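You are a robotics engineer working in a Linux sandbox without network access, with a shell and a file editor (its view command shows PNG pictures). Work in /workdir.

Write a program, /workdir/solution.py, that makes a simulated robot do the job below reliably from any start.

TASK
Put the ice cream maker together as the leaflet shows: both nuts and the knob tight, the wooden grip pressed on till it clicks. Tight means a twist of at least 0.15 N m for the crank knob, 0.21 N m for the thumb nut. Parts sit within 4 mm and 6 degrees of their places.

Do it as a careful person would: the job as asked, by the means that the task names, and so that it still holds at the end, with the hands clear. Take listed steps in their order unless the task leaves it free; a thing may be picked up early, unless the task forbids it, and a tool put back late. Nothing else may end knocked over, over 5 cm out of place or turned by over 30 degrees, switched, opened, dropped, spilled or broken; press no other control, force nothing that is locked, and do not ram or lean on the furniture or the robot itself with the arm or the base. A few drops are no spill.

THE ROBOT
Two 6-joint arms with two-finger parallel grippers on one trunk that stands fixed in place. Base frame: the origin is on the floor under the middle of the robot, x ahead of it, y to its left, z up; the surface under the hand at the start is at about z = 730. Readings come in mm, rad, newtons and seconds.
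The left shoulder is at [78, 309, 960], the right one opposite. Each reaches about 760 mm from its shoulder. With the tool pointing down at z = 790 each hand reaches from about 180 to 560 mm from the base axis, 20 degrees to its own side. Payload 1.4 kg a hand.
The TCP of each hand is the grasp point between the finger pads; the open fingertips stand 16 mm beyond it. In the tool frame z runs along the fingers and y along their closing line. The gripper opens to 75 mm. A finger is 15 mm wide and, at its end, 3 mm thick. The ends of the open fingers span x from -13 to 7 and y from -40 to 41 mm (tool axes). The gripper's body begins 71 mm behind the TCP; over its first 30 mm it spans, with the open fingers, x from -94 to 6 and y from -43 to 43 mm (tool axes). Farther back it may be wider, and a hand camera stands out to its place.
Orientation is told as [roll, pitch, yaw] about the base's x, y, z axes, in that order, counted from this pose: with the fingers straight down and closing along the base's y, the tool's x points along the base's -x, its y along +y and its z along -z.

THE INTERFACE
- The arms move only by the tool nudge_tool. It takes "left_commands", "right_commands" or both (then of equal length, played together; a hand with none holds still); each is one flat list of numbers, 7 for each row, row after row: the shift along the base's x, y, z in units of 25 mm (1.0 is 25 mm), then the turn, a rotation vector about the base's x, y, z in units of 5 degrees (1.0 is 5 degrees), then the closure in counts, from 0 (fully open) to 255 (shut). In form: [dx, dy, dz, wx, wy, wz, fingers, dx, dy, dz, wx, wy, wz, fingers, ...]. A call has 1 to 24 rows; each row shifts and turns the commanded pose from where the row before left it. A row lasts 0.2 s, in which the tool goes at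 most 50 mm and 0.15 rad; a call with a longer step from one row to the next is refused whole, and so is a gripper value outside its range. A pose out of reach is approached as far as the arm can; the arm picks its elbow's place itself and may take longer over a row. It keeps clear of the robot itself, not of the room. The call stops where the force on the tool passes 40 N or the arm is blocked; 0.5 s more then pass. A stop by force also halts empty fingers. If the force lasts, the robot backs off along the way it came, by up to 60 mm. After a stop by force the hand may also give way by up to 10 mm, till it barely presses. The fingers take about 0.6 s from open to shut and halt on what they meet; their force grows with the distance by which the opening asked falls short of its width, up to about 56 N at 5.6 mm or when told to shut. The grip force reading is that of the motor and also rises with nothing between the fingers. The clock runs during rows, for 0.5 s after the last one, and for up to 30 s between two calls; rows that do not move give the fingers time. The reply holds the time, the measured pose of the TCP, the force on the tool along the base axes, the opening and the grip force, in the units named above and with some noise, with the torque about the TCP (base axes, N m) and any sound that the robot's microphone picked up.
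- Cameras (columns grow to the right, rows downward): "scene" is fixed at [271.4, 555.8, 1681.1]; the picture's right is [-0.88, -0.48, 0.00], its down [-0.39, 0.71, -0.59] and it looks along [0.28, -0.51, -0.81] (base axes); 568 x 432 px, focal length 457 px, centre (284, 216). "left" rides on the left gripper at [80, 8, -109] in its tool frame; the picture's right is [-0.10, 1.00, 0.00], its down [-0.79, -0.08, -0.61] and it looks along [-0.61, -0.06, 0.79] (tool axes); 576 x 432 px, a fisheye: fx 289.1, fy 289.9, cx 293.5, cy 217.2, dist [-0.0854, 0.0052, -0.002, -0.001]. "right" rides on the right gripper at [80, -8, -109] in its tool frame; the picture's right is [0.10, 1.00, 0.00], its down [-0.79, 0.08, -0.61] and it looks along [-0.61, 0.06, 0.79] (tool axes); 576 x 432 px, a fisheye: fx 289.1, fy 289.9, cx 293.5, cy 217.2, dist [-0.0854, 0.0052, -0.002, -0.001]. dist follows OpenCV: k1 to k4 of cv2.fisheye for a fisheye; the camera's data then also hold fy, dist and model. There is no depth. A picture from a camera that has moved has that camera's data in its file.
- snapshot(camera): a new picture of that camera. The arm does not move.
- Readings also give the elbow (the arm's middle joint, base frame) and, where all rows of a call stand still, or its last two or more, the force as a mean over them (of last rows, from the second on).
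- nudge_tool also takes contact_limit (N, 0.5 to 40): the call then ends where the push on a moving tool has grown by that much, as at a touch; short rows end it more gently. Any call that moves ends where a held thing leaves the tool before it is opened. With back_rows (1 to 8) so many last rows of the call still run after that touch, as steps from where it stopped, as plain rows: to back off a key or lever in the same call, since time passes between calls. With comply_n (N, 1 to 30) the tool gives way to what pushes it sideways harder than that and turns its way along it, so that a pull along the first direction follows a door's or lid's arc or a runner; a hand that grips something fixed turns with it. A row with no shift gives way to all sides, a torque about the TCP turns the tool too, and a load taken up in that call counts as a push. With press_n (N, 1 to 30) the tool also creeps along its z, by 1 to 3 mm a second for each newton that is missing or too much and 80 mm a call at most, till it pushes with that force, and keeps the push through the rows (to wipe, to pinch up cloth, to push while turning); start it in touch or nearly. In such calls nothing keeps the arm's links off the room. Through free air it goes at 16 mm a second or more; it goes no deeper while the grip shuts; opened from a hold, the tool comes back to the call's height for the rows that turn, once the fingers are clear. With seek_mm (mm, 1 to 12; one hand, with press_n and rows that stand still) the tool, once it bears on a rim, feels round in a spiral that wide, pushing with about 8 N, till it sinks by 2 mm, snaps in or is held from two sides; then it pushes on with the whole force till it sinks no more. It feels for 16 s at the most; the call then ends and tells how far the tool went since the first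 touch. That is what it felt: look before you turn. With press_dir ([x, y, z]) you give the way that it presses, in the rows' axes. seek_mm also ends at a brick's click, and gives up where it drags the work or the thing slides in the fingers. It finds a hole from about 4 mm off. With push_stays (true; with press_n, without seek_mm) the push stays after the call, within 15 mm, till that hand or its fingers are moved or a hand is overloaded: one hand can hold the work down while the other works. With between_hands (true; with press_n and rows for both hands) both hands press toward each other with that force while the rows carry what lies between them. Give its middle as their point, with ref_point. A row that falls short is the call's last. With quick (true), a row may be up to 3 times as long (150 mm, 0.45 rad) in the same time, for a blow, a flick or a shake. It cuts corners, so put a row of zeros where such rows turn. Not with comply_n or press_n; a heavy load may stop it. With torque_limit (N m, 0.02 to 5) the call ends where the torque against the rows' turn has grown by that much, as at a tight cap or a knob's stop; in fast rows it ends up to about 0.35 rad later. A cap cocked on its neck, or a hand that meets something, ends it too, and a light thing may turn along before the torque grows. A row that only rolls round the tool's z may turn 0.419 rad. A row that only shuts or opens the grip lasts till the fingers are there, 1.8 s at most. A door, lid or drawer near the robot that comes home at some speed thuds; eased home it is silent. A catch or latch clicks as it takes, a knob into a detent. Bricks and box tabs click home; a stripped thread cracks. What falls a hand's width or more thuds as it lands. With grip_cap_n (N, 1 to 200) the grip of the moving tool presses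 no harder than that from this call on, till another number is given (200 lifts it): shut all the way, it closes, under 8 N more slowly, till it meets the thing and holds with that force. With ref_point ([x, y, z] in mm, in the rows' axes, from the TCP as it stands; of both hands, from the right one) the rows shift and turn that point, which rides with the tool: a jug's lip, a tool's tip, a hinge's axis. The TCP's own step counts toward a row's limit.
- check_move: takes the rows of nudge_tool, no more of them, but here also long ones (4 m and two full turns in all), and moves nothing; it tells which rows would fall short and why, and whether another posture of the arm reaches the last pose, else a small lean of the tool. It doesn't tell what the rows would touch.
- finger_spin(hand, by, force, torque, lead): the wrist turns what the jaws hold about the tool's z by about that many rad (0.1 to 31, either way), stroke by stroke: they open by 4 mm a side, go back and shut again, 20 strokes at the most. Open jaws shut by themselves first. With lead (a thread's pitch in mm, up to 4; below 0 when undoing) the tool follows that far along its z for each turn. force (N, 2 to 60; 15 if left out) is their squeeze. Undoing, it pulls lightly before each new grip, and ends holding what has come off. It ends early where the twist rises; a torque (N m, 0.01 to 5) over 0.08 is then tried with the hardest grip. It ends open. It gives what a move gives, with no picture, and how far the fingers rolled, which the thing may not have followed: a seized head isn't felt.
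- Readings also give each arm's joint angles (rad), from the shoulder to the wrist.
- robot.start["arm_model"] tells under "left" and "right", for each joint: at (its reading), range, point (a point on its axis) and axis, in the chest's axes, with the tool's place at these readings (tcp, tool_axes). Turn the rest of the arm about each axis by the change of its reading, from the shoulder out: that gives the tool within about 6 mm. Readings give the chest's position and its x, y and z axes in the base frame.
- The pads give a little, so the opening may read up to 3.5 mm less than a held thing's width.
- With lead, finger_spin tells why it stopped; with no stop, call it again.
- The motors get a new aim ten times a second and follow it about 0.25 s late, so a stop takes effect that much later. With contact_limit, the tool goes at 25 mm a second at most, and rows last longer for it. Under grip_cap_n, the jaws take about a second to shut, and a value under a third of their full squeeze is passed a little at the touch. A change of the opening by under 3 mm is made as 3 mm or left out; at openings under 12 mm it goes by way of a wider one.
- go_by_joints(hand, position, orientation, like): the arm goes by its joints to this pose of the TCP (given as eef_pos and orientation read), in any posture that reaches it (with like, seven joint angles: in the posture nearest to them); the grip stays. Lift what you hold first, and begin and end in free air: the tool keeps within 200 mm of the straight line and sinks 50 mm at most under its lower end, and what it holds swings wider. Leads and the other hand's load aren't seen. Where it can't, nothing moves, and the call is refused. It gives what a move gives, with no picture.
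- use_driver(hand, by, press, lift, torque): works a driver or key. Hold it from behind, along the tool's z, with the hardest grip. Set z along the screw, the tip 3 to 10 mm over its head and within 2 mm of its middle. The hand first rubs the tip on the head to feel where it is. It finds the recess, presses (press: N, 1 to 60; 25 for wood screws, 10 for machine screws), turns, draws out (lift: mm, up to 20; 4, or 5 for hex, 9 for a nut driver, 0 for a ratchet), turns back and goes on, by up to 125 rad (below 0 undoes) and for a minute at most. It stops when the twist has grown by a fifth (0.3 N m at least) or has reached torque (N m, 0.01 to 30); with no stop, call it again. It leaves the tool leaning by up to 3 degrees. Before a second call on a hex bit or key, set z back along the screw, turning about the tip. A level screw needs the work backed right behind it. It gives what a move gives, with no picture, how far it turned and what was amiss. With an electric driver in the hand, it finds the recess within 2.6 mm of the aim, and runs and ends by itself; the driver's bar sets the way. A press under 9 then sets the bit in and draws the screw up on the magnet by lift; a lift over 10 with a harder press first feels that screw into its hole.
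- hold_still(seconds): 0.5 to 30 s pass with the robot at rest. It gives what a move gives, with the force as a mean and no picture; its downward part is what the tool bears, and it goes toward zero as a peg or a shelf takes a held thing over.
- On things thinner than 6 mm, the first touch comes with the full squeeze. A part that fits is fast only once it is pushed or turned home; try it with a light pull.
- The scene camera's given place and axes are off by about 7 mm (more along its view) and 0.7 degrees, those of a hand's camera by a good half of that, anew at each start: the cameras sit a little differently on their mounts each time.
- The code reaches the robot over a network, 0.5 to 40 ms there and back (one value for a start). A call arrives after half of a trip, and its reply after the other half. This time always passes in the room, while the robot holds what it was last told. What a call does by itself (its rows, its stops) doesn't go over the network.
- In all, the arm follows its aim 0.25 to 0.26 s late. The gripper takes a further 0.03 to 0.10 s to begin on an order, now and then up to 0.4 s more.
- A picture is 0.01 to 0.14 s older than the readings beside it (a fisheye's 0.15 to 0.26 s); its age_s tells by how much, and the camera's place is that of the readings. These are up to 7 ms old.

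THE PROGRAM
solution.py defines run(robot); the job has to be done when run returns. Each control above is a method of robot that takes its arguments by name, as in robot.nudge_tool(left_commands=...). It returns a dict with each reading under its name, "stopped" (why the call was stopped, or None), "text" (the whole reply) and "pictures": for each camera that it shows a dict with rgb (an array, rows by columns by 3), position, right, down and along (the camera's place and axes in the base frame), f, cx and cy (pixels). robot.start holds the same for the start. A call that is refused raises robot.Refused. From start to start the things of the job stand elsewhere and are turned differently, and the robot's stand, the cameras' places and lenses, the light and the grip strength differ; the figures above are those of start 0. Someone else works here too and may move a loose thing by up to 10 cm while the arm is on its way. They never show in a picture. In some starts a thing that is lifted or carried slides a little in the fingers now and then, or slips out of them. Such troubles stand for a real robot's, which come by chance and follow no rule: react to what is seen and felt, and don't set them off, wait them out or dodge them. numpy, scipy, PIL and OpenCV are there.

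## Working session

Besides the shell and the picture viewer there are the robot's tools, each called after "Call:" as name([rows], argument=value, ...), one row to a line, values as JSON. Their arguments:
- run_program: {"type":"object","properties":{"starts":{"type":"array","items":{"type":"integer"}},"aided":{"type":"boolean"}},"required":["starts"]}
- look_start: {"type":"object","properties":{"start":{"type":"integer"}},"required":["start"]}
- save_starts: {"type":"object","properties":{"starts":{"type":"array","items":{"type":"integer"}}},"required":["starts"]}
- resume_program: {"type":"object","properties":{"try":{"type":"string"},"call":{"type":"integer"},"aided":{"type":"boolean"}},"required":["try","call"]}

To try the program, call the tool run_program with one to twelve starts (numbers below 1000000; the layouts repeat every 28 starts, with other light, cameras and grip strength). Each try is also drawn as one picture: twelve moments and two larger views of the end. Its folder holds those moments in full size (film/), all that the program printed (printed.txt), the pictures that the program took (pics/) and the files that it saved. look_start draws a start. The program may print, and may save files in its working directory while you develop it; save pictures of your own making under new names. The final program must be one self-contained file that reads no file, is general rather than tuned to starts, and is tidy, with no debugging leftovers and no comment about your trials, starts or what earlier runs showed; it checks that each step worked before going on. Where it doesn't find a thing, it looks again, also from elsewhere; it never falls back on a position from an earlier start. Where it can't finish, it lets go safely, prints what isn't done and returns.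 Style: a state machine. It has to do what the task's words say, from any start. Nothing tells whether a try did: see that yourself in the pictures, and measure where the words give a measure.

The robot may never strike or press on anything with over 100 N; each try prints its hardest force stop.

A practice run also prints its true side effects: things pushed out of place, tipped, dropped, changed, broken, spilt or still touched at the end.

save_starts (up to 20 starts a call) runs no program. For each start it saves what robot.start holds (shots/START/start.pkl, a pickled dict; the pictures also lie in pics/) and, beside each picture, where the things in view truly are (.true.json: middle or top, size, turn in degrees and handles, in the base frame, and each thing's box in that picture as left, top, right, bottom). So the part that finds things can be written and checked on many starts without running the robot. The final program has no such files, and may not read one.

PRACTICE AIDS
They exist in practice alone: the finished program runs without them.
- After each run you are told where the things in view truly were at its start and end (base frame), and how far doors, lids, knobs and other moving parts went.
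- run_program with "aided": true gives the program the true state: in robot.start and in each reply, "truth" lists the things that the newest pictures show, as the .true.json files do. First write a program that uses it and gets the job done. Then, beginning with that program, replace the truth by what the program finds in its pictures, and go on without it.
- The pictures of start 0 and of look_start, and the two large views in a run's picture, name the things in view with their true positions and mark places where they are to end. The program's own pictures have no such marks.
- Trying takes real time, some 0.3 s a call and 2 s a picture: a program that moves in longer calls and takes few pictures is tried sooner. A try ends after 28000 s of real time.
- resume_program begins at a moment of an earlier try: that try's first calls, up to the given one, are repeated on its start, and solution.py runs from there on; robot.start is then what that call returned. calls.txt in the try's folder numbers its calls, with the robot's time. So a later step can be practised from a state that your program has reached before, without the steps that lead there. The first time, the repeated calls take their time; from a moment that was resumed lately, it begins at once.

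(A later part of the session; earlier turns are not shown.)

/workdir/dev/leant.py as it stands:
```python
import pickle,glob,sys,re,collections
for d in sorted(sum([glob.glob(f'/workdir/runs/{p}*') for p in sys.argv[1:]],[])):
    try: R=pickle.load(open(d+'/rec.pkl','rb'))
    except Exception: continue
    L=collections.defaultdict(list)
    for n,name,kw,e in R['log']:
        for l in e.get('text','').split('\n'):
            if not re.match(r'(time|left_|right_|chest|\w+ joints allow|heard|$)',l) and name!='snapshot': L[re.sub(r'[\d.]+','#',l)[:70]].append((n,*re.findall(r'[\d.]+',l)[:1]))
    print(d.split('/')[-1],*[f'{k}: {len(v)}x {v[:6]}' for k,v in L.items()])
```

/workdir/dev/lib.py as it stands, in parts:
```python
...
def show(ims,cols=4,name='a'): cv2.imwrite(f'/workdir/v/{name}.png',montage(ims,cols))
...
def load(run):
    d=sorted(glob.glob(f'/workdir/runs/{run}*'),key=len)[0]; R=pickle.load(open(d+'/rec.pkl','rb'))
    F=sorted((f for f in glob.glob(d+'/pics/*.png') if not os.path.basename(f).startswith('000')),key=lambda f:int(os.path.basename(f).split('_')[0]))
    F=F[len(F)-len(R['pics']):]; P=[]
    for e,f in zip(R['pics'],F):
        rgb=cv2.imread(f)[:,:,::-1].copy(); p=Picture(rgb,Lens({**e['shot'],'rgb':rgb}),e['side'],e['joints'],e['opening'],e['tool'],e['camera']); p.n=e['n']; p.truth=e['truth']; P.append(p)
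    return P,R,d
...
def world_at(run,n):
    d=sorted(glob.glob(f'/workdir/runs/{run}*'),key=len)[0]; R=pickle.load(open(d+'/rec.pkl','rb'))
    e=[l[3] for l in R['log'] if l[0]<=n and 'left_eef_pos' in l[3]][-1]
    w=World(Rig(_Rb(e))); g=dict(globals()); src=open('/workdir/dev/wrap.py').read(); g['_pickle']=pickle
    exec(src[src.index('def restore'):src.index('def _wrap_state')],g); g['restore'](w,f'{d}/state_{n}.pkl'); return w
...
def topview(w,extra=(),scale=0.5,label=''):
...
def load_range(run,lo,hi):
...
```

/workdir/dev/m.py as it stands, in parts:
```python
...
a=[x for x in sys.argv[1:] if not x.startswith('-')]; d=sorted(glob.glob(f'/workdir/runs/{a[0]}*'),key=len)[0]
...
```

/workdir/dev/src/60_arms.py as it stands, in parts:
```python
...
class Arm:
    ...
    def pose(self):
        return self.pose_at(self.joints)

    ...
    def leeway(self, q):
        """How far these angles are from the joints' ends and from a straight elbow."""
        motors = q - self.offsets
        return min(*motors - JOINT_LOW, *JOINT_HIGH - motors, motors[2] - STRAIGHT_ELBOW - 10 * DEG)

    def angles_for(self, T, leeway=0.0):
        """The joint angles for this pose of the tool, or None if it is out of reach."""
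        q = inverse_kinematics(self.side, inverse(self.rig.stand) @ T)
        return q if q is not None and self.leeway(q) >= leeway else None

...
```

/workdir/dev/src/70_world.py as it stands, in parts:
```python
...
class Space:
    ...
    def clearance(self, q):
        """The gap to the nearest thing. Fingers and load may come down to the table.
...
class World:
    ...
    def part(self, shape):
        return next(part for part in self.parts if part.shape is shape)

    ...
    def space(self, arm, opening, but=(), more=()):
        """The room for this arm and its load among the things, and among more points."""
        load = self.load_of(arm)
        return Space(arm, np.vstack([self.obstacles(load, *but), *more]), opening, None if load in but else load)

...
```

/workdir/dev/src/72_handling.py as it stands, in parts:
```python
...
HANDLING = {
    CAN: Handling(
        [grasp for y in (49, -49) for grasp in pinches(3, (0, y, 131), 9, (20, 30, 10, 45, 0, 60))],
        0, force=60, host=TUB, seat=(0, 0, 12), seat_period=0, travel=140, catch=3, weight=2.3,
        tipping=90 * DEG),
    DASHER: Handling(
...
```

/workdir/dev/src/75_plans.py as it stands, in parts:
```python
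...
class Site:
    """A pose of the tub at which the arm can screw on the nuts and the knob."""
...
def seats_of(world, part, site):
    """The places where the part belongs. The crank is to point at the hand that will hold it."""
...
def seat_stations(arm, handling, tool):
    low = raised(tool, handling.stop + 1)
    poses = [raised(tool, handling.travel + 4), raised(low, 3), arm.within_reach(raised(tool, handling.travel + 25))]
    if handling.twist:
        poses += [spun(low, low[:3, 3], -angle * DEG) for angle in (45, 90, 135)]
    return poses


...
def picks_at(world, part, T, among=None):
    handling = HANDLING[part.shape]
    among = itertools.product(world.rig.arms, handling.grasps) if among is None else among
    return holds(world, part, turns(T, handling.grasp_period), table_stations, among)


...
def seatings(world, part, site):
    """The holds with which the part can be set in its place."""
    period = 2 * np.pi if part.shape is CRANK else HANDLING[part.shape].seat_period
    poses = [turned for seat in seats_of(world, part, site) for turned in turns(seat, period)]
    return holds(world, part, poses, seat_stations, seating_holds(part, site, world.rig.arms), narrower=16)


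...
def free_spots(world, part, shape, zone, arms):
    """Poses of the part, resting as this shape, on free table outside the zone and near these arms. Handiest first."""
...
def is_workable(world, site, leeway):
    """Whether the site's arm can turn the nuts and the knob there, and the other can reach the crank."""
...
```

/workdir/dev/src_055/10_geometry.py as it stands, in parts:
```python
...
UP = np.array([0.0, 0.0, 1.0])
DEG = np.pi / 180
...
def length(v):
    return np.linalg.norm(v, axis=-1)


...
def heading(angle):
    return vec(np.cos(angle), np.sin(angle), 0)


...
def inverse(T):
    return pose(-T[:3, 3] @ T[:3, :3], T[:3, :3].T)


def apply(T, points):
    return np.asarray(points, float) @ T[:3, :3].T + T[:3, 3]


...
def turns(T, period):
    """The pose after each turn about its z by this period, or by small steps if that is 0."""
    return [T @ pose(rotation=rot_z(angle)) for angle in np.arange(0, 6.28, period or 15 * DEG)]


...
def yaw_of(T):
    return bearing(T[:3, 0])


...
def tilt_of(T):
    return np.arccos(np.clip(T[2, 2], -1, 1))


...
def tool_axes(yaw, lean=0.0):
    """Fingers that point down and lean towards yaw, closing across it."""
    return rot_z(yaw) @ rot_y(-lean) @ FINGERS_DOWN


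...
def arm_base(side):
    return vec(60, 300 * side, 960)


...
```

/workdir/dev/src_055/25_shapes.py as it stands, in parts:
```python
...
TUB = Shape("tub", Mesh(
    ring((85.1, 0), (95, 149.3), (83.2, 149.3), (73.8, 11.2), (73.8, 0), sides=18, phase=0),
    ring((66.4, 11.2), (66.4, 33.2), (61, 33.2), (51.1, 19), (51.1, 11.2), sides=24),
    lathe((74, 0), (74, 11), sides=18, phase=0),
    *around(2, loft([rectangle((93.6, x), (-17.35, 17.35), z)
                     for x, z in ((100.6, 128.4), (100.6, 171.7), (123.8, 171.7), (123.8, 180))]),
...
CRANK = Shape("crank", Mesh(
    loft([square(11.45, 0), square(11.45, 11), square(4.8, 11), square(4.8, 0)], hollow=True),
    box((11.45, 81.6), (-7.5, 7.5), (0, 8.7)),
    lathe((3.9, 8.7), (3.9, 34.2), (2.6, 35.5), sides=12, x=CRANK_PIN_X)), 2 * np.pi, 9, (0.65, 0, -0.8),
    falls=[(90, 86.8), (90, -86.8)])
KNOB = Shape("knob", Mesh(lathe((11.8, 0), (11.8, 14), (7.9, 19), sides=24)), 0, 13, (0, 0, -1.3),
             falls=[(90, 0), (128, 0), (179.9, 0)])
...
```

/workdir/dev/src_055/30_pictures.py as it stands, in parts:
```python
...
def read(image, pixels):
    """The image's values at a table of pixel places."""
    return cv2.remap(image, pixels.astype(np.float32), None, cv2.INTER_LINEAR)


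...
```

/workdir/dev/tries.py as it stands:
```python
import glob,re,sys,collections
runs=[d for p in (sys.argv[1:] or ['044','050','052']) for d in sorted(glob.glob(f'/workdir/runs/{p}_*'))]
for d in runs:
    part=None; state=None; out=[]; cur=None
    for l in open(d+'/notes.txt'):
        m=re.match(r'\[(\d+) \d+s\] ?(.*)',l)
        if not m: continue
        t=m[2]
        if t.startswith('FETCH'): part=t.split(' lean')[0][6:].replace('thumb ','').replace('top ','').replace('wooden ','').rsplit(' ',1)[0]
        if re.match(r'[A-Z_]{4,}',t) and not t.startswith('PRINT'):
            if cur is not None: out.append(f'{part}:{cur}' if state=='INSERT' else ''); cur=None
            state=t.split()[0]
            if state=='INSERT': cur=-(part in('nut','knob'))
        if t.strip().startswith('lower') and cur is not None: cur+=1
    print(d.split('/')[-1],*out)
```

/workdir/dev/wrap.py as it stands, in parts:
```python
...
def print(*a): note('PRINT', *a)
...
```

Call:
run_program(starts=[47,40,41,43,44,45,46,48], aided=true)

```text
start 47: the program ran to its end; ended at 1712 s after 1018 calls; force stops 0; side effects: none; picture: runs/056_start47/film.png
truly, at the start (base frame, mm): wooden tub middle [534.0, 202.0, 830.0], turned -96.0 degrees; cream can middle [392.0, 444.0, 802.0], turned -28.0 degrees; dasher middle [585.0, 438.0, 842.0], turned 155.0 degrees; can lid middle [341.0, 218.0, 744.0], turned 165.0 degrees; top frame middle [588.0, -79.0, 744.0], turned 68.0 degrees; white bushing middle [522.0, -266.0, 734.0], turned -58.0 degrees; crank middle [397.0, 24.0, 748.0], turned 173.0 degrees; thumb nut middle [231.0, 196.0, 737.0], turned 46.0 degrees; thumb nut middle [361.0, 96.0, 737.0], turned 66.0 degrees; crank knob middle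 [291.0, 10.0, 739.0], turned 161.0 degrees; wooden grip middle [350.0, -251.0, 742.0], turned -178.0 degrees
truly, at the end (base frame, mm): wooden tub middle [394.0, 208.0, 830.0], turned -107.0 degrees; cream can middle [393.0, 208.0, 814.0], turned -58.0 degrees; can lid middle [394.0, 208.0, 893.0], turned 152.0 degrees; top frame middle [394.0, 208.0, 925.0], turned 73.0 degrees; white bushing middle [393.0, 208.0, 943.0], turned 31.0 degrees; crank middle [360.0, 197.0, 966.0], turned -162.0 degrees; thumb nut middle [425.0, 311.0, 928.0], turned -130.0 degrees; thumb nut middle [363.0, 104.0, 928.0], turned -163.0 degrees; crank knob middle [393.0, 208.0, 970.0], turned -75.0 degrees; wooden grip middle [325.0, 186.0, 985.0], turned -152.0 degrees
calls 1018 wall 3495 cpu 121 fitted 10

start 40: the program ran to its end; ended at 1295 s after 782 calls; force stops 0; side effects: none; picture: runs/056_start40/film.png
truly, at the start (base frame, mm): wooden tub middle [675.0, 102.0, 830.0], turned 34.0 degrees; cream can middle [421.0, 232.0, 802.0], turned 102.0 degrees; dasher middle [562.0, 339.0, 842.0], turned -173.0 degrees; can lid middle [401.0, 371.0, 744.0], turned -82.0 degrees; top frame middle [637.0, -252.0, 744.0], turned -99.0 degrees; white bushing middle [448.0, -280.0, 734.0], turned 124.0 degrees; crank middle [389.0, -18.0, 748.0], turned -56.0 degrees; thumb nut middle [445.0, -419.0, 737.0], turned -70.0 degrees; thumb nut middle [392.0, -99.0, 737.0], turned 117.0 degrees; crank knob middle [534.0, -371.0, 739.0], turned 143.0 degrees; wooden grip middle [491.0, -183.0, 742.0], turned -122.0 degrees
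truly, at the end (base frame, mm): wooden tub middle [393.0, 190.0, 830.0], turned 72.0 degrees; cream can middle [393.0, 192.0, 814.0], turned 81.0 degrees; dasher middle [393.0, 192.0, 858.0], turned 160.0 degrees; can lid middle [394.0, 192.0, 893.0], turned -159.0 degrees; top frame middle [394.0, 191.0, 925.0], turned -108.0 degrees; white bushing middle [394.0, 192.0, 943.0], turned 164.0 degrees; crank middle [381.0, 157.0, 962.0], turned -110.0 degrees; thumb nut middle [427.0, 293.0, 928.0], turned 12.0 degrees; thumb nut middle [359.0, 88.0, 928.0], turned 144.0 degrees; crank knob middle [534.0, -371.0, 739.0], turned 143.0 degrees; wooden grip middle [491.0, -183.0, 742.0], turned -122.0 degrees
calls 782 wall 1826 cpu 94 fitted 8 Setback: no way is found to go on. Setback: no way is found to go on. Setback: no way is found to go on. Setback: no way is found to go on. Not done: knob, wooden grip

start 41: the program ran to its end; ended at 1837 s after 1084 calls; force stops 0; side effects: none; picture: runs/056_start41/film.png
truly, at the start (base frame, mm): wooden tub middle [534.0, 132.0, 830.0], turned 1.0 degrees; cream can middle [314.0, 214.0, 802.0], turned 86.0 degrees; dasher middle [469.0, 330.0, 842.0], turned 36.0 degrees; can lid middle [307.0, 474.0, 744.0], turned 27.0 degrees; top frame middle [477.0, -143.0, 744.0], turned -89.0 degrees; white bushing middle [412.0, -130.0, 734.0], turned 61.0 degrees; crank middle [385.0, -219.0, 748.0], turned 168.0 degrees; thumb nut middle [630.0, -29.0, 737.0], turned -19.0 degrees; thumb nut middle [339.0, 105.0, 737.0], turned 14.0 degrees; crank knob middle [598.0, -127.0, 739.0], turned 43.0 degrees; wooden grip middle [372.0, -68.0, 742.0], turned -26.0 degrees
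truly, at the end (base frame, mm): wooden tub middle [371.0, 140.0, 830.0], turned 62.0 degrees; cream can middle [370.0, 140.0, 814.0], turned 74.0 degrees; can lid middle [370.0, 140.0, 893.0], turned 45.0 degrees; top frame middle [371.0, 140.0, 925.0], turned -118.0 degrees; white bushing middle [370.0, 140.0, 943.0], turned 80.0 degrees; crank middle [367.0, 105.0, 966.0], turned -96.0 degrees; thumb nut middle [422.0, 235.0, 928.0], turned 72.0 degrees; thumb nut middle [321.0, 44.0, 928.0], turned 149.0 degrees; crank knob middle [370.0, 140.0, 970.0], turned -110.0 degrees; wooden grip middle [363.0, 69.0, 985.0], turned -73.0 degrees
calls 1084 wall 3447 cpu 149 fitted 10 Setback: the can is not where it was. lost can (array([545., 533., 801.]), 0) true ([552.0, 529.0, 802.0], 0) ([307.0, 474.0, 744.0], 0) lost can (array([546., 533., 804.]), 1) true ([552.0, 529.0, 802.0], 0) ([307.0, 474.0, 744.0], 0)

start 43: the program ran to its end; ended at 1832 s after 1084 calls; force stops 0; side effects: none; picture: runs/056_start43/film.png
truly, at the start (base frame, mm): wooden tub middle [594.0, 185.0, 830.0], turned 122.0 degrees; cream can middle [315.0, 274.0, 802.0], turned 100.0 degrees; dasher middle [456.0, 472.0, 842.0], turned -109.0 degrees; can lid middle [318.0, 503.0, 744.0], turned 101.0 degrees; top frame middle [408.0, -252.0, 744.0], turned -107.0 degrees; white bushing middle [597.0, -10.0, 734.0], turned -31.0 degrees; crank middle [315.0, -31.0, 748.0], turned 14.0 degrees; thumb nut middle [399.0, 58.0, 737.0], turned -178.0 degrees; thumb nut middle [487.0, -57.0, 737.0], turned -174.0 degrees; crank knob middle [374.0, 170.0, 739.0], turned 56.0 degrees; wooden grip middle [602.0, -104.0, 742.0], turned 87.0 degrees
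truly, at the end (base frame, mm): wooden tub middle [412.0, 242.0, 830.0], turned 81.0 degrees; cream can middle [411.0, 242.0, 814.0], turned 72.0 degrees; can lid middle [411.0, 241.0, 893.0], turned 77.0 degrees; top frame middle [412.0, 242.0, 925.0], turned -99.0 degrees; white bushing middle [411.0, 241.0, 943.0], turned -10.0 degrees; crank middle [380.0, 226.0, 966.0], turned -153.0 degrees; thumb nut middle [429.0, 348.0, 928.0], turned -43.0 degrees; thumb nut middle [395.0, 135.0, 928.0], turned -71.0 degrees; crank knob middle [411.0, 241.0, 970.0], turned -158.0 degrees; wooden grip middle [347.0, 209.0, 985.0], turned -168.0 degrees
calls 1084 wall 3371 cpu 137 fitted 10 lost thumb nut (array([429.,  29., 739.]), 0) true ([428.0, 349.0, 928.0], 0) ([439.0, 21.0, 737.0], 0) lost thumb nut (array([429.,  29., 739.]), 0) true ([428.0, 349.0, 928.0], 0) ([439.0, 21.0, 737.0], 0) Setback: the right arm did not get through (out of reach). Setback: a pose is out of the right arm's reach. Setback: a pose is out of the right arm's reach.

start 44: the program ran to its end; ended at 1961 s after 1192 calls; force stops 0; side effects: none; picture: runs/056_start44/film.png
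truly, at the start (base frame, mm): wooden tub middle [617.0, 43.0, 830.0], turned 90.0 degrees; cream can middle [299.0, 194.0, 802.0], turned -127.0 degrees; dasher middle [511.0, 239.0, 842.0], turned 165.0 degrees; can lid middle [339.0, 365.0, 744.0], turned -72.0 degrees; top frame middle [512.0, -238.0, 744.0], turned 107.0 degrees; white bushing middle [427.0, 36.0, 734.0], turned 112.0 degrees; crank middle [332.0, -375.0, 748.0], turned -22.0 degrees; thumb nut middle [410.0, -89.0, 737.0], turned 56.0 degrees; thumb nut middle [419.0, -194.0, 737.0], turned -45.0 degrees; crank knob middle [257.0, -158.0, 739.0], turned 124.0 degrees; wooden grip middle [329.0, -129.0, 742.0], turned -63.0 degrees
truly, at the end (base frame, mm): wooden tub middle [355.0, 148.0, 830.0], turned 65.0 degrees; cream can middle [354.0, 149.0, 814.0], turned -123.0 degrees; can lid middle [355.0, 149.0, 893.0], turned -127.0 degrees; top frame middle [355.0, 148.0, 925.0], turned -115.0 degrees; white bushing middle [354.0, 148.0, 943.0], turned 162.0 degrees; crank middle [330.0, 124.0, 966.0], turned -136.0 degrees; thumb nut middle [401.0, 246.0, 928.0], turned -64.0 degrees; thumb nut middle [309.0, 50.0, 928.0], turned 21.0 degrees; crank knob middle [355.0, 149.0, 970.0], turned 151.0 degrees; wooden grip middle [303.0, 99.0, 985.0], turned -73.0 degrees
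calls 1192 wall 3735 cpu 147 fitted 10 Setback: the can is not where it was. lost can (array([310., 142., 801.]), 0) true ([317.0, 146.0, 802.0], 0) ([339.0, 365.0, 744.0], 0) lost can (array([311., 143., 804.]), 0) true ([317.0, 146.0, 802.0], 0) ([339.0, 365.0, 744.0], 0) ([321.0, 16

start 45: the program ran to its end; ended at 1763 s after 1051 calls; force stops 0; side effects: none; picture: runs/056_start45/film.png
truly, at the start (base frame, mm): wooden tub middle [629.0, 136.0, 830.0], turned 180.0 degrees; cream can middle [424.0, 167.0, 802.0], turned 4.0 degrees; dasher middle [429.0, 294.0, 842.0], turned -165.0 degrees; can lid middle [286.0, 252.0, 744.0], turned -99.0 degrees; top frame middle [287.0, -56.0, 744.0], turned 96.0 degrees; white bushing middle [369.0, -261.0, 734.0], turned 45.0 degrees; crank middle [611.0, -102.0, 748.0], turned -86.0 degrees; thumb nut middle [401.0, 73.0, 737.0], turned 111.0 degrees; thumb nut middle [472.0, -166.0, 737.0], turned 157.0 degrees; crank knob middle [368.0, 10.0, 739.0], turned -153.0 degrees; wooden grip middle [539.0, -119.0, 742.0], turned 151.0 degrees
truly, at the end (base frame, mm): wooden tub middle [325.0, 243.0, 830.0], turned -103.0 degrees; cream can middle [325.0, 243.0, 814.0], turned 26.0 degrees; can lid middle [325.0, 243.0, 893.0], turned 123.0 degrees; top frame middle [325.0, 242.0, 925.0], turned 77.0 degrees; white bushing middle [325.0, 243.0, 943.0], turned 106.0 degrees; crank middle [325.0, 208.0, 966.0], turned -90.0 degrees; thumb nut middle [349.0, 348.0, 928.0], turned -139.0 degrees; thumb nut middle [301.0, 138.0, 928.0], turned -49.0 degrees; crank knob middle [325.0, 243.0, 970.0], turned -8.0 degrees; wooden grip middle [326.0, 171.0, 985.0], turned -157.0 degrees
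truly, parts that move: radio tuning knob turns from 0 (shut) to 270 (open) degrees: 0 at the start, 0 to 0 on the way, 0 at the end; radio volume knob turns from 0 (shut) to 270 (open) degrees: 0 at the start, 0 to 0 on the way, 0 at the end
calls 1051 wall 3348 cpu 111 fitted 10

start 46: the program ran to its end; ended at 1766 s after 1071 calls; force stops 0; side effects: none; picture: runs/056_start46/film.png
truly, at the start (base frame, mm): wooden tub middle [603.0, 149.0, 830.0], turned 109.0 degrees; cream can middle [409.0, 374.0, 802.0], turned -90.0 degrees; dasher middle [604.0, 439.0, 842.0], turned 156.0 degrees; can lid middle [259.0, 479.0, 744.0], turned 59.0 degrees; top frame middle [428.0, -137.0, 744.0], turned -95.0 degrees; white bushing middle [266.0, -16.0, 734.0], turned 51.0 degrees; crank middle [343.0, 217.0, 748.0], turned -47.0 degrees; thumb nut middle [376.0, 120.0, 737.0], turned 68.0 degrees; thumb nut middle [365.0, -179.0, 737.0], turned 63.0 degrees; crank knob middle [557.0, -207.0, 739.0], turned -180.0 degrees; wooden grip middle [365.0, -313.0, 742.0], turned 147.0 degrees
truly, at the end (base frame, mm): wooden tub middle [342.0, 154.0, 830.0], turned 63.0 degrees; cream can middle [341.0, 153.0, 814.0], turned -117.0 degrees; can lid middle [342.0, 154.0, 893.0], turned -58.0 degrees; top frame middle [341.0, 154.0, 925.0], turned -117.0 degrees; white bushing middle [341.0, 154.0, 943.0], turned 80.0 degrees; crank middle [327.0, 122.0, 966.0], turned -114.0 degrees; thumb nut middle [390.0, 251.0, 928.0], turned 168.0 degrees; thumb nut middle [293.0, 58.0, 928.0], turned 128.0 degrees; crank knob middle [341.0, 154.0, 970.0], turned -170.0 degrees; wooden grip middle [311.0, 88.0, 985.0], turned -86.0 degrees
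calls 1071 wall 3425 cpu 134 fitted 10

start 48: the program ran to its end; ended at 2513 s after 1609 calls; force stops 0; side effects: none; picture: runs/056_start48/film.png
truly, at the start (base frame, mm): wooden tub middle [497.0, 215.0, 830.0], turned 92.0 degrees; cream can middle [313.0, 168.0, 802.0], turned -45.0 degrees; dasher middle [507.0, 469.0, 842.0], turned -39.0 degrees; can lid middle [299.0, 368.0, 744.0], turned -171.0 degrees; top frame middle [601.0, -161.0, 744.0], turned 81.0 degrees; white bushing middle [328.0, -331.0, 734.0], turned -104.0 degrees; crank middle [282.0, -52.0, 748.0], turned 134.0 degrees; thumb nut middle [461.0, -206.0, 737.0], turned -56.0 degrees; thumb nut middle [587.0, 31.0, 737.0], turned 148.0 degrees; crank knob middle [289.0, -164.0, 739.0], turned 18.0 degrees; wooden grip middle [377.0, -171.0, 742.0], turned 96.0 degrees
truly, at the end (base frame, mm): wooden tub middle [313.0, 158.0, 830.0], turned 61.0 degrees; cream can middle [312.0, 158.0, 814.0], turned -62.0 degrees; can lid middle [312.0, 159.0, 893.0], turned -53.0 degrees; top frame middle [312.0, 159.0, 925.0], turned 61.0 degrees; white bushing middle [312.0, 158.0, 943.0], turned 48.0 degrees; crank middle [299.0, 126.0, 966.0], turned -111.0 degrees; thumb nut middle [364.0, 253.0, 928.0], turned -51.0 degrees; thumb nut middle [261.0, 63.0, 928.0], turned -81.0 degrees; crank knob middle [312.0, 159.0, 970.0], turned 51.0 degrees; wooden grip middle [286.0, 92.0, 985.0], turned -87.0 degrees
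calls 1609 wall 5015 cpu 219 fitted 10 lost thumb nut (array([ 376., -236.,  736.]), 0) true ([371.0, -247.0, 737.0], 0) ([587.0, 31.0, 737.0], 0) Setback: the left arm did not get through (stopped in row 7 (left hand): the held thing left the tool; the com lost thumb nut (array([482., 191., 736.]), 180) true ([365.0, 255.0, 928.0], 0) ([475.0, 181.0, 737.0], 180) lost thumb nut (array([487., 180., 735.]), 180) true ([365.0, 255.0, 928.0], 0) ([475.0, 181.0, 737.0], 180) lost thumb nut (array([456., 291., 735.]), 0) true ([365.0, 255.0, 928.0], 0) ([449.0, 320.0, 790.0], 104) ([4
```

```bash
cd /workdir; python3 dev/tries.py 056; python3 dev/leant.py 056 | grep -o "^056_start[0-9]*\|the [a-z ]*leant[^]]*]\|[a-z]* hand out of reach[^]]*]" | tr '\n' ' '; echo; python3 dev/m.py 056_start40 730 800 -t | cut -c1-140 | head -30; for r in 41 43 44 48; do echo == $r; grep -h "PRINT\|  at " runs/056_start$r/notes.txt | cut -c1-170; done
```

```text
056_start40 can:1 dasher:1 lid:1 frame:1 nut:1 nut:1 bushing:1 crank:1
056_start41 can:1 dasher:1 lid:1 frame:1 nut:1 nut:1 bushing:1 crank:1 knob:1 grip:2
056_start43 can:1 dasher:1 lid:1 frame:1 nut:1 nut:1 bushing:1 crank:3 knob:1 grip:1
056_start44 can:1 dasher:1 lid:1 frame:1 nut:1 nut:1 bushing:1 crank:1 knob:1 grip:3
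056_start45 can:1 dasher:1 lid:1 frame:1 nut:1 nut:1 bushing:1 crank:1 knob:1 grip:4
056_start46 can:1 dasher:1 lid:1 frame:8 nut:1 nut:1 bushing:1 crank:1 knob:1 grip:1
056_start47 can:1 dasher:1 lid:1 frame:1 nut:1 nut:1 bushing:1 crank:1 knob:2 grip:1
056_start48 can:1 dasher:1 lid:1 frame:24 frame:1 nut:1 nut:-1 nut:2 bushing:2 crank:1 knob:1 grip:1
056_start40 056_start41 056_start43 right hand out of reach, approached as far as the arm can: row # (row : 1x [(1051, '3')] 056_start44 056_start45 056_start46 056_start47 056_start48 
733 see crank 0.58/208 [0.1 0.5 0.5] [1.5 -0.1 0.3]
734 INSERT
738 see crank 0.45/203 0.58/209 [0.4 1.2 0.5] [4.7 -1.5 0.5]
738 see tub 0.65/208 [-1.5 -2.2 -2.1] [-0.3 0.1 0.1]
738 see dasher 0.26/54 0.28/55 [0.1 0.1 -0.1] [-0.1 0.1 -11.3] NONE
742 see crank 0.51/207 0.52/208 [0 0.1 0.1] [0.1 0 -0.1]
742 see tub 0.63/188 [-0.1 -1. -0.5] [-0.3 0.2 0]
742 see dasher 0.33/45 0.36/48 [-0.1 0.2 -0.1] [-0.2 -0.1 0.1]
750 lower from 25.1 to 3.1 (0.0) in 5 [0.6 -0.2] [0 -0.5 0]
754 CHECK
756 see tub 0.64/188 [-0.4 -2.1 0.1] [-0.3 0.1 -0.1]
756 see crank 0.39/192 0.50/189 [0.9 2.2 5.3] [2.1 -0.9 -1.2]
757 PLAN
757 truth crank [-35.1 1.2 214.] yaw -182.00 tilt 11
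757 at plan:2532 begin:2536
757 PRINT Setback: no way is found to go on.
757 RECOVER
759 PLAN
759 at plan:2532 begin:2536
759 PRINT Setback: no way is found to go on.
759 RECOVER
761 PLAN
761 at plan:2532 begin:2536
761 PRINT Setback: no way is found to go on.
761 RECOVER
763 PLAN
763 at plan:2532 begin:2536
763 PRINT Setback: no way is found to go on.
763 RECOVER
765 PLAN
== 41
[148 223s]   at fetch:2552 take:2069 see_loose:1816
[148 223s] PRINT Setback: the can is not where it was.
[212 301s] PRINT lost can (array([545., 533., 801.]), 0) true ([552.0, 529.0, 802.0], 0) ([307.0, 474.0, 744.0], 0)
[222 320s] PRINT lost can (array([546., 533., 804.]), 1) true ([552.0, 529.0, 802.0], 0) ([307.0, 474.0, 744.0], 0)
== 43
[487 784s]   at fetch:2552 take:2069 see_loose:1816
[487 784s] PRINT Setback: the thumb nut is not where it was.
[552 866s] PRINT lost thumb nut (array([429.,  29., 739.]), 0) true ([428.0, 349.0, 928.0], 0) ([439.0, 21.0, 737.0], 0)
[567 903s] PRINT lost thumb nut (array([429.,  29., 739.]), 0) true ([428.0, 349.0, 928.0], 0) ([439.0, 21.0, 737.0], 0)
[1051 1782s]   at insert:2575 let_go:2011 rise:1988 settle:1041 glide:1027 send:994
[1051 1782s] PRINT Setback: the right arm did not get through (out of reach).
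[1055 1787s]   at recover:2611 withdraw:2058 back_off:2019 glide:1027 aims_along:1020 motors_for:969
[1055 1787s] PRINT Setback: a pose is out of the right arm's reach.
[1059 1792s]   at recover:2611 withdraw:2058 back_off:2019 glide:1027 aims_along:1020 motors_for:969
[1059 1792s] PRINT Setback: a pose is out of the right arm's reach.
== 44
[67 103s]   at fetch:2552 take:2069 see_loose:1816
[67 103s] PRINT Setback: the can is not where it was.
[131 181s] PRINT lost can (array([310., 142., 801.]), 0) true ([317.0, 146.0, 802.0], 0) ([339.0, 365.0, 744.0], 0)
[146 218s] PRINT lost can (array([311., 143., 804.]), 0) true ([317.0, 146.0, 802.0], 0) ([339.0, 365.0, 744.0], 0) ([321.0, 161.0, 802.0], 0) ([320.0, 156.0, 803.0], 0)
== 48
[291 414s]   at fetch:2552 take:2079 rise:1988 settle:1041 glide:1027 send:994
[291 414s] PRINT Setback: the right arm did not get through (stopped in row 8 (right hand): the held thing left the tool; the commanded pose is now the measured one).
[359 498s] PRINT lost top frame (array([ 607., -152.,  740.]), 0) true ([595.0, -162.0, 744.0], 0)
[607 838s]   at insert:2567 insert:2181
[607 838s] PRINT Setback: the top frame does not go home.
[636 884s]   at fetch:2552 take:2072 close_on:1995
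[636 884s] PRINT Setback: the fingers do not get to the top frame.
[690 958s]   at fetch:2552 take:2072 close_on:1998
[690 958s] PRINT Setback: the fingers have not closed on the thumb nut.
[699 969s]   at fetch:2552 take:2069 see_loose:1816
[699 969s] PRINT Setback: the thumb nut is not where it was.
[764 1048s] PRINT lost thumb nut (array([ 379., -238.,  736.]), 0) true ([371.0, -247.0, 737.0], 0) ([587.0, 31.0, 737.0], 0)
[778 1077s] PRINT lost thumb nut (array([ 376., -236.,  736.]), 0) true ([371.0, -247.0, 737.0], 0) ([587.0, 31.0, 737.0], 0)
[1005 1477s]   at insert:2565 travel:1949 swing:1011 send:994
[1005 1477s] PRINT Setback: the left arm did not get through (stopped in row 7 (left hand): the held thing left the tool; the commanded pose is now the measured one).
[1072 1558s] PRINT lost thumb nut (array([482., 191., 736.]), 180) true ([365.0, 255.0, 928.0], 0) ([475.0, 181.0, 737.0], 180)
[1082 1580s] PRINT lost thumb nut (array([487., 180., 735.]), 180) true ([365.0, 255.0, 928.0], 0) ([475.0, 181.0, 737.0], 180)
[1113 1628s] PRINT lost thumb nut (array([456., 291., 735.]), 0) true ([365.0, 255.0, 928.0], 0) ([449.0, 320.0, 790.0], 104) ([445.0, 289.0, 737.0], 0)
```

```bash
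cd /workdir && cat > /tmp/v7.py <<'EOF'
exec(open('dev/lib.py').read())
run='056_start40'; w=world_at(run,757); S=pickle.load(open(f'runs/{run}/state_757.pkl','rb')); site=Site(w.rig.arms[S['site'][0]=='right'],*S['site'][1:])
k=w.part(KNOB); picks=picks_at(w,k,k.pose); drops=seatings(w,k,site)
print(k.pose[:3,3],len(picks),len(drops),[(a.name,round(c,2)) for (a,g),(c,t) in picks.items()])
zone=cKDTree(w.part(TUB).skin); spots=free_spots(w,k,k.stance,zone,{site.arm}); print(len(spots))
def reaching(keys,spot): return [(arm,g) for arm,g in keys if any(arm.angles_for(t@g.tool,2*DEG) is not None for t in turns(spot,45*DEG))]
ok=[s for s in spots if reaching(drops,s) and reaching(picks,s)]; print(len(ok))
for i,s in enumerate(ok):
    d=picks_at(w,k,s,picks); o=picks_at(w,k,s,drops)
    if i<12 or d and o: print(i,s[:2,3],len(d),len(o))
cv2.imwrite('v/a.png',topview(w,[],0.8))
EOF
python3 /tmp/v7.py | head -50
```

```text
[ 518.52 -381.8   729.12] 7 0 [('right', np.float64(0.0)), ('right', np.float64(0.2)), ('right', np.float64(0.4)), ('right', np.float64(0.6)), ('right', np.float64(0.8)), ('right', np.float64(1.26)), ('right', np.float64(2.18))]
518
0
```

View /workdir/v/a.png

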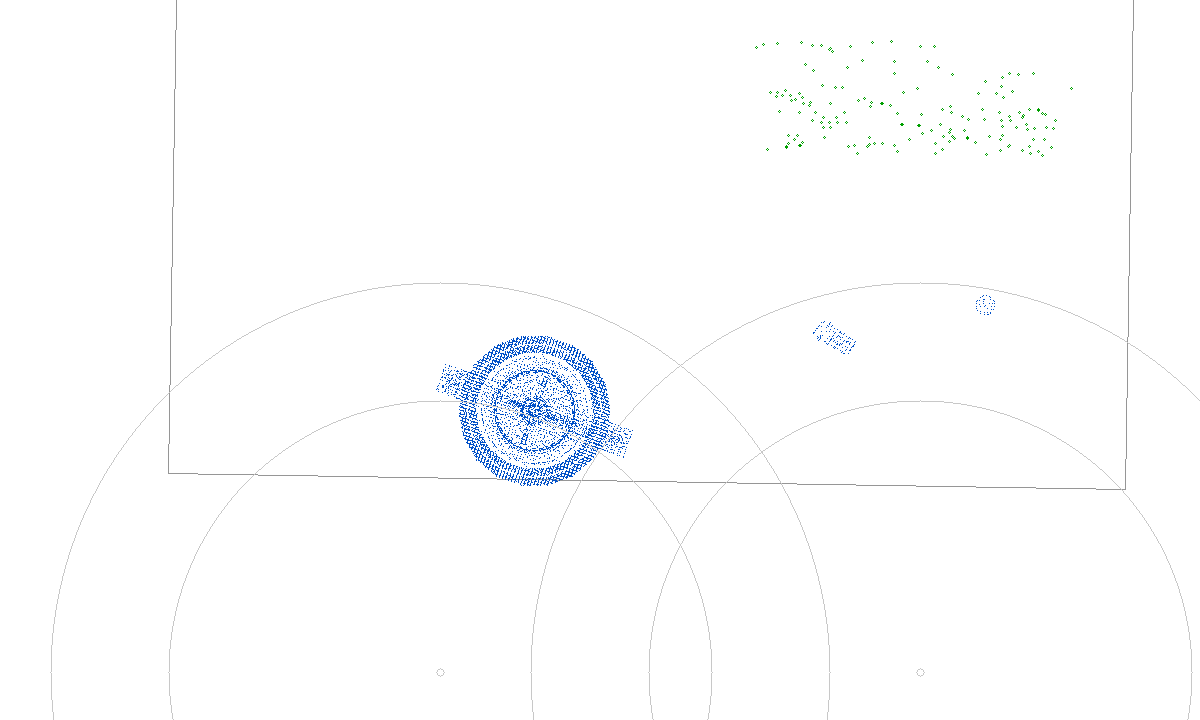

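```bash
cd /workdir && cat >> /tmp/v7.py <<'EOF'
h=HANDLING[KNOB]; seat=seats_of(w,k,site)[0]; a=site.arm; sp=w.space(a,h.grasps[0].opening-16,but=[k])
print('crank',apply(inverse(w.part(TUB).pose),w.part(CRANK).pose[:3,3]),tilt_of(w.part(CRANK).pose)/DEG,'seat',seat[:3,3],site.pose[:3,3])
for T in turns(seat,0):
    tool=T@h.grasps[0].tool; Q=[a.angles_for(s,-1) for s in seat_stations(a,h,tool)]
    if a.angles_for(tool) is not None: print('%.0f'%(yaw_of(T)/DEG),['-' if q is None else '%.1f/%.1f'%(a.leeway(q)/DEG,sp.clearance(q)) for q in Q])
EOF
python3 /tmp/v7.py | tail -20; python3 dev/m.py 056_start48 360 690 -t | grep -v "see top" | cut -c1-100 | head -90
```

```text
518
0
crank [  4.06   0.49 226.08] 12.616240058249156 seat [386.65 181.84 960.53] [386.91 180.71 732.53]
-139 ['2.9/3.2', '2.9/1.1', '3.0/23.3', '-46.5/-0.5', '-26.5/-2.0', '8.8/1.5']
-124 ['7.6/5.7', '8.1/4.0', '5.2/24.0', '-29.6/-2.3', '-43.4/1.2', '6.0/-1.5']
-109 ['6.7/6.8', '7.3/4.9', '4.4/25.4', '-13.1/-1.5', '-', '-10.0/-1.5']
-94 ['5.8/5.6', '6.4/3.7', '3.4/25.3', '2.9/-1.0', '-46.5/-0.5', '-26.5/-2.0']
-79 ['4.8/3.3', '5.4/1.3', '5.0/25.0', '8.8/2.2', '-29.6/-2.3', '-43.4/1.2']
-64 ['3.9/3.1', '4.4/0.9', '4.1/24.5', '8.0/3.0', '-13.1/-1.5', '-']
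-49 ['3.1/2.8', '3.7/0.5', '3.3/24.6', '7.1/2.1', '2.9/-1.0', '-46.5/-0.5']
-34 ['2.6/3.5', '3.2/1.4', '5.5/24.5', '6.1/-0.7', '8.8/2.2', '-29.6/-2.3']
-19 ['2.4/4.7', '3.0/3.0', '5.3/24.0', '5.2/-1.3', '8.0/3.0', '-13.1/-1.5']
-4 ['2.6/3.7', '3.2/1.7', '5.5/23.2', '4.4/-2.0', '7.1/2.1', '2.9/-1.0']
11 ['3.1/2.8', '3.7/0.4', '3.3/23.0', '3.9/-0.4', '6.1/-0.7', '8.8/2.2']
26 ['3.9/3.0', '4.5/0.7', '4.1/22.9', '3.7/1.7', '5.2/-1.3', '8.0/3.0']
41 ['4.8/2.8', '5.4/0.5', '5.1/22.8', '3.9/-0.0', '4.4/-2.0', '7.1/2.1']
56 ['5.8/4.4', '6.4/2.6', '3.4/23.5', '4.4/-2.3', '3.9/-0.4', '6.1/-0.7']
71 ['6.8/6.6', '7.3/4.9', '4.4/24.6', '5.2/-1.6', '3.7/1.7', '5.2/-1.3']
86 ['7.6/4.5', '8.1/2.8', '5.3/24.8', '6.1/-2.1', '3.9/-0.0', '4.4/-2.0']
101 ['6.0/3.0', '6.0/0.8', '3.3/23.7', '7.1/1.1', '4.4/-2.3', '3.9/-0.4']
360 PLAN
360 FETCH top frame right lean 30 [605. -157.] -> [321. 156.]
372 INSERT
376 see tub 0.58/83 [-1.2 11.4 8.3] [0.8 0.4 0.2]
376 see dasher 0.34/21 0.52/19 [0.3 -0.1 0.1] [0.2 0.4 5.7]
382 see tub 0.59/76 [-1.7 2.8 0.4] [0.6 0.5 0.1]
382 see dasher 0.00/0 0.00/0 [0 0 0] [0 0 0] NONE
387 lower from 62.8 to 42.5 (0.0) in 3 [-2.6 -4.1] [-0.7 0.3 0.1]
390 see tub 0.57/85 [-1.9 2. -0.5] [0.4 0.4 -0.1]
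390 see dasher 0.00/0 0.00/0 [0 0 0] [0 0 0] NONE
398 lower from 50.1 to 35.6 (0.0) in 4 [-0.9 -1.5] [0.5 -0.2 0.3]
401 see tub 0.56/93 [-0.9 0.9 -0.4] [0.3 0.2 -0.2]
401 see dasher 0.00/0 0.00/0 [0 0 0] [0 0 0] NONE
408 lower from 42.0 to 36.1 (0.0) in 3 [1.7 -0.7] [0.7 -0.5 0]
411 see tub 0.58/86 [-1. 0.3 -0.4] [0.2 0.3 -0.1]
411 see dasher 0.00/0 0.00/0 [0 0 0] [0 0 0] NONE
417 lower from 37.8 to 37.1 (0.0) in 2 [-0.1 -1.2] [0.5 -0.5 -0.3]
420 see tub 0.60/88 [-1.3 1.7 0.2] [0.3 0.3 0.3]
420 see dasher 0.00/0 0.00/0 [0 0 0] [0 0 0] NONE
427 lower from 43.0 to 37.4 (0.0) in 3 [-1.5 -2.3] [0.3 -0.3 0.1]
430 see tub 0.55/90 [0.1 0.8 0.2] [0.1 0.2 0]
430 see dasher 0.00/0 0.00/0 [0 0 0] [0 0 0] NONE
437 lower from 46.6 to 37.1 (0.0) in 3 [-0.5 -2.4] [0.7 -0.4 0.1]
440 see tub 0.54/85 0.54/87 [-0.9 1. 0.3] [0.2 0.2 -0.2]
440 see dasher 0.00/0 0.00/0 [0 0 0] [0 0 0] NONE
447 lower from 42.8 to 37.0 (0.0) in 3 [0.4 -3.7] [0.4 -0.4 0]
450 see tub 0.60/88 [-0.8 0.3 -0.1] [0.1 0.3 0.2]
450 see dasher 0.00/0 0.00/0 [0 0 0] [0 0 0] NONE
457 lower from 46.0 to 37.0 (0.0) in 3 [-2. -1.5] [0.4 -0.3 0.1]
460 see tub 0.55/88 0.53/86 [-0.2 0.1 0] [0 0.2 -0.1]
460 see dasher 0.00/0 0.00/0 [0 0 0] [0 0 0] NONE
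467 lower from 42.1 to 36.7 (0.0) in 3 [1.1 -0.6] [0.8 -0.5 -0.1]
470 see tub 0.60/84 [-1.5 -0.5 -0.6] [0.2 0.3 0]
470 see dasher 0.00/0 0.00/0 [0 0 0] [0 0 0] NONE
477 lower from 43.8 to 37.5 (0.0) in 3 [0 0] [0.6 -0.6 0.1]
480 see tub 0.59/84 [-2.7 1.8 0.2] [0.4 0.4 0.1]
480 see dasher 0.00/0 0.00/0 [0 0 0] [0 0 0] NONE
487 lower from 43.4 to 36.3 (0.0) in 3 [-3.4 -1.3] [0.2 -0.5 0.3]
490 see tub 0.54/91 0.58/85 [-0.9 2.5 0.4] [0.3 0.4 0.1]
490 see dasher 0.00/0 0.00/0 [0 0 0] [0 0 0] NONE
496 lower from 41.7 to 37.3 (0.0) in 2 [-2.2 -2.4] [0.2 -0.2 0.2]
499 see tub 0.56/87 [1.1 -1. -0.3] [0 0.1 -0.2]
499 see dasher 0.00/0 0.00/0 [0 0 0] [0 0 0] NONE
505 lower from 41.1 to 37.7 (0.0) in 2 [-2. -2.3] [-0.1 0 0.1]
508 see tub 0.55/86 [0 2.3 0.9] [0.4 0.2 -0.1]
508 see dasher 0.00/0 0.00/0 [0 0 0] [0 0 0] NONE
515 lower from 47.7 to 35.7 (0.0) in 3 [-0.4 1.] [1. -0.4 0.2]
518 see tub 0.54/88 0.53/88 [-1.3 -1.8 -1.2] [-0.1 0.3 0]
518 see dasher 0.00/0 0.00/0 [0 0 0] [0 0 0] NONE
524 lower from 40.3 to 37.5 (0.0) in 2 [0.8 0] [0.4 -0.4 0.1]
527 see tub 0.61/85 [-1.9 0.9 0] [0.4 0.3 0]
527 see dasher 0.00/0 0.00/0 [0 0 0] [0 0 0] NONE
533 lower from 40.4 to 37.9 (0.0) in 2 [-1. -2.] [0.2 -0.1 0.1]
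536 see tub 0.59/81 [-0.6 2.6 0.7] [0.3 0.2 0.2]
536 see dasher 0.00/0 0.00/0 [0 0 0] [0 0 0] NONE
543 lower from 42.9 to 36.7 (0.0) in 3 [-1.4 -0.7] [0.3 -0.3 0.1]
546 see tub 0.55/85 [0.6 -0.5 -0.3] [0.1 0.2 -0.3]
546 see dasher 0.00/0 0.00/0 [0 0 0] [0 0 0] NONE
552 lower from 38.8 to 37.2 (0.0) in 2 [-1.9 -1.9] [0.2 -0.3 0.2]
555 see tub 0.53/84 0.55/86 [-0.2 1.4 0.5] [0.2 0.2 0.2]
555 see dasher 0.00/0 0.00/0 [0 0 0] [0 0 0] NONE
560 lower from 42.7 to 37.4 (0.0) in 2 [-2.9 -3.8] [0.1 -0.1 0.3]
563 see tub 0.56/85 [-1.2 2.6 0.6] [0.5 0.1 0.2]
563 see dasher 0.00/0 0.00/0 [0 0 0] [0 0 0] NONE
569 lower from 38.8 to 35.8 (0.0) in 2 [1.4 -2.1] [0.2 -0.7 -0.4]
572 see tub 0.65/82 [-2. -1.4 -1.1] [0.1 0.4 -0.1]
572 see dasher 0.00/0 0.00/0 [0 0 0] [0 0 0] NONE
578 lower from 38.9 to 37.7 (0.0) in 2 [-0.6 -2.5] [0.1 -0.4 -0.1]
581 see tub 0.59/86 [-0.7 2. 0.5] [0.4 0.4 0]
581 see dasher 0.00/0 0.00/0 [0 0 0] [0 0 0] NONE
587 lower from 42.0 to 37.0 (0.0) in 2 [0.3 -0.1] [0.4 -0.6 0.3]
590 see tub 0.64/81 [-1.7 -0.6 -0.8] [0.3 0.3 0]
590 see dasher 0.00/0 0.00/0 [0 0 0] [0 0 0] NONE
596 lower from 41.1 to 37.4 (0.0) in 2 [-1.5 -2.8] [0.3 -0.1 0]
599 see tub 0.59/86 [-0.9 2.4 0.6] [0.3 0.3 0.1]
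599 see dasher 0.00/0 0.00/0 [0 0 0] [0 0 0] NONE
605 lower from 39.9 to 37.6 (0.0) in 2 [-1.7 -2.6] [-0.1 -0.1 0.2]
607 at insert:2567 insert:2181
607 PRINT Setback: the top frame does not go home.
607 RECOVER
610 PLAN
610 PUT_DOWN
619 lower from 8.2 to 2.1 (-2.0) in 3 [-1.4 0.5] [-0.1 0.2 0.2]
626 PLAN
627 FETCH top frame left lean 20 [477. -55.] -> [320 170]
636 at fetch:2552 take:2072 close_on:1995
636 PRINT Setback: the fingers do not get to the top frame.
636 RECOVER
642 PLAN
642 FETCH top frame left lean 30 [480 -66.] -> [318. 169.]
```

```bash
cd /workdir && cat > /tmp/v8.py <<'EOF'
exec(open('dev/lib.py').read())
def margin(w,site):
    return max([l for l in np.arange(-3,12,0.25) if is_workable(w,site,l*DEG)],default=-9)
w=world_at('056_start40',757); a=w.rig.arms[0]
for r in range(300,380,10):
    p=arm_base(1)*(1,1,0)+r*heading(-0.3); print(r,[round(min(a.leeway(a.angles_for(pose(p+(730+h)*UP,tool_axes(-0.3+k*DEG)),-1)) for k in (-50,0,50))/DEG,1) for h in (256,262)],end='; ')
print()
for d in sorted(glob.glob('runs/05[3456]*')):
    run=d[5:]; st=sorted(int(f.split('_')[-1][:-4]) for f in glob.glob(d+'/state_*.pkl'))
    if len(st)<30: continue
    w=world_at(run,st[-1]); S=pickle.load(open(f'{d}/state_{st[-1]}.pkl','rb')); site=Site(w.rig.arms[S['site'][0]=='right'],*S['site'][1:])
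    print(run[2:],margin(w,site),'z%.1f'%(w.part(TUB).pose[2,3]-730),end=' | ')
EOF
python3 /tmp/v8.py
```

```text
300 [np.float64(8.8), np.float64(7.4)]; 310 [np.float64(8.0), np.float64(6.6)]; 320 [np.float64(7.2), np.float64(5.7)]; 330 [np.float64(6.2), np.float64(4.7)]; 340 [np.float64(5.0), np.float64(3.5)]; 350 [np.float64(3.7), np.float64(2.2)]; 360 [np.float64(2.2), np.float64(0.6)]; 370 [np.float64(0.5), np.float64(-1.2)]; 
3_start10 5.75 z-0.7 | 3_start22 5.75 z0.2 | 3_start25 4.75 z1.8 | 3_start26 4.75 z0.7 | 3_start6 5.25 z0.8 | 3_start8 5.0 z0.8 | 4_start28 5.25 z-0.5 | 4_start29 3.0 z1.9 | 4_start30 7.5 z0.8 | 4_start32 5.5 z0.5 | 4_start33 8.25 z2.1 | 4_start35 5.5 z-1.0 | 4_start36 5.0 z1.5 | 4_start38 5.75 z-0.1 | 5_start29 3.0 z0.8 | 5_start31 5.25 z-0.5 | 5_start35 5.25 z-0.3 | 5_start37 8.25 z0.9 | 5_start39 5.0 z-0.1 | 5_start42 5.75 z0.2 | 5_start47 7.25 z2.3 | 5_start49 5.0 z1.0 | 6_start40 3.5 z1.1 | 6_start41 5.0 z1.7 | 6_start43 6.0 z0.8 | 6_start44 4.25 z0.9 | 6_start45 9.0 z0.6 | 6_start46 4.75 z1.9 | 6_start47 6.25 z0.1 | 6_start48 3.75 z0.6 | 
```

```bash
cd /workdir && cat > /tmp/v9.py <<'EOF'
exec(open('dev/lib.py').read())
P=load_range('056_start48',0,63); show([cv2.resize(p.rgb[:,:,::-1],(320,240)) for p in P],5)
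for run in ('052_start20','056_start48','056_start46','055_start35','055_start49','056_start45'):
    w=world_at(run,sorted(int(f.split('_')[-1][:-4]) for f in glob.glob(f'runs/{run}/state_*.pkl'))[0]); R=pickle.load(open(f'runs/{run}/rec.pkl','rb'))
    tr={}
    for e in R['pics'][:20]:
        for t in e['truth'] or []: tr[(t['name'],tuple(t['centre']))]=1
    C=np.array([k[1] for k in tr]); E=[]
    for p in w.parts:
        m=p.middle; c=C[length(C-m).argmin()]; E.append((c,m-c))
    E.sort(key=lambda e:e[0][1]); print(run,[a.offsets/DEG for a in w.rig.arms],len(w.clutter)); print('   ',*['%d:%.0f,%.0f'%(c[1],*e[:2]) for c,e in E])
EOF
python3 /tmp/v9.py
```

```text
052_start20 [array([ 0.18,  0.42, -0.4 , -3.1 ,  0.91,  0.84]), array([-1.38, -0.07,  0.89, -3.29, -4.6 ,  2.  ])] 205
    -331:7,7 -206:7,6 -171:7,6 -164:7,6 -161:7,6 -52:8,6 31:6,5 168:9,2 215:8,2 368:9,2 469:8,2
056_start48 [array([ 0.21,  0.48, -0.4 , -3.04,  1.  ,  1.08]), array([-1.31, -0.01,  0.71, -3.06, -4.55,  1.98])] 203
    -331:7,8 -206:7,7 -171:7,7 -164:7,6 -161:7,7 -52:7,6 31:6,6 168:9,3 215:7,3 368:8,1 469:7,2
056_start46 [array([ 1.01,  0.32, -0.57, -0.95, -0.21, -1.38]), array([-0.42,  0.12,  0.2 ,  0.69,  1.33,  0.8 ])] 138
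    -313:-7,-5 -207:-4,-8 -179:-5,-6 -137:-3,-6 -16:-2,-4 120:1,-6 149:1,-10 217:2,-5 374:6,-7 439:6,-10 479:6,-3
055_start35 [array([0.11, 0.32, 0.57, 0.09, 0.87, 0.83]), array([-0.37,  0.57,  0.5 ,  0.14, -2.1 ,  1.58])] 181
    -369:-8,5 -369:-9,6 -303:-8,5 -198:-8,5 -158:-9,4 -128:-9,4 58:-9,3 125:-8,2 176:-7,2 382:-8,1 401:-8,1
055_start49 [array([-0.48, -0.07,  0.34,  1.86,  0.  , -0.22]), array([ 0.94,  0.22, -0.46,  0.71,  0.92,  2.85])] 131
    -341:-3,5 -262:-4,4 -208:-3,7 -156:-6,3 -140:-6,4 -120:-7,6 39:-9,4 51:-8,5 186:-9,1 303:-11,4 453:-13,5
056_start45 [array([-0.17, -0.01,  0.31, -1.14,  0.61,  2.53]), array([-0.31,  0.02,  0.28, -2.08, -1.82,  1.07])] 214
    -261:4,4 -166:3,4 -119:3,4 -102:3,4 -56:3,1 10:2,2 73:1,2 136:2,3 167:2,1 252:2,1 294:-0,2
```

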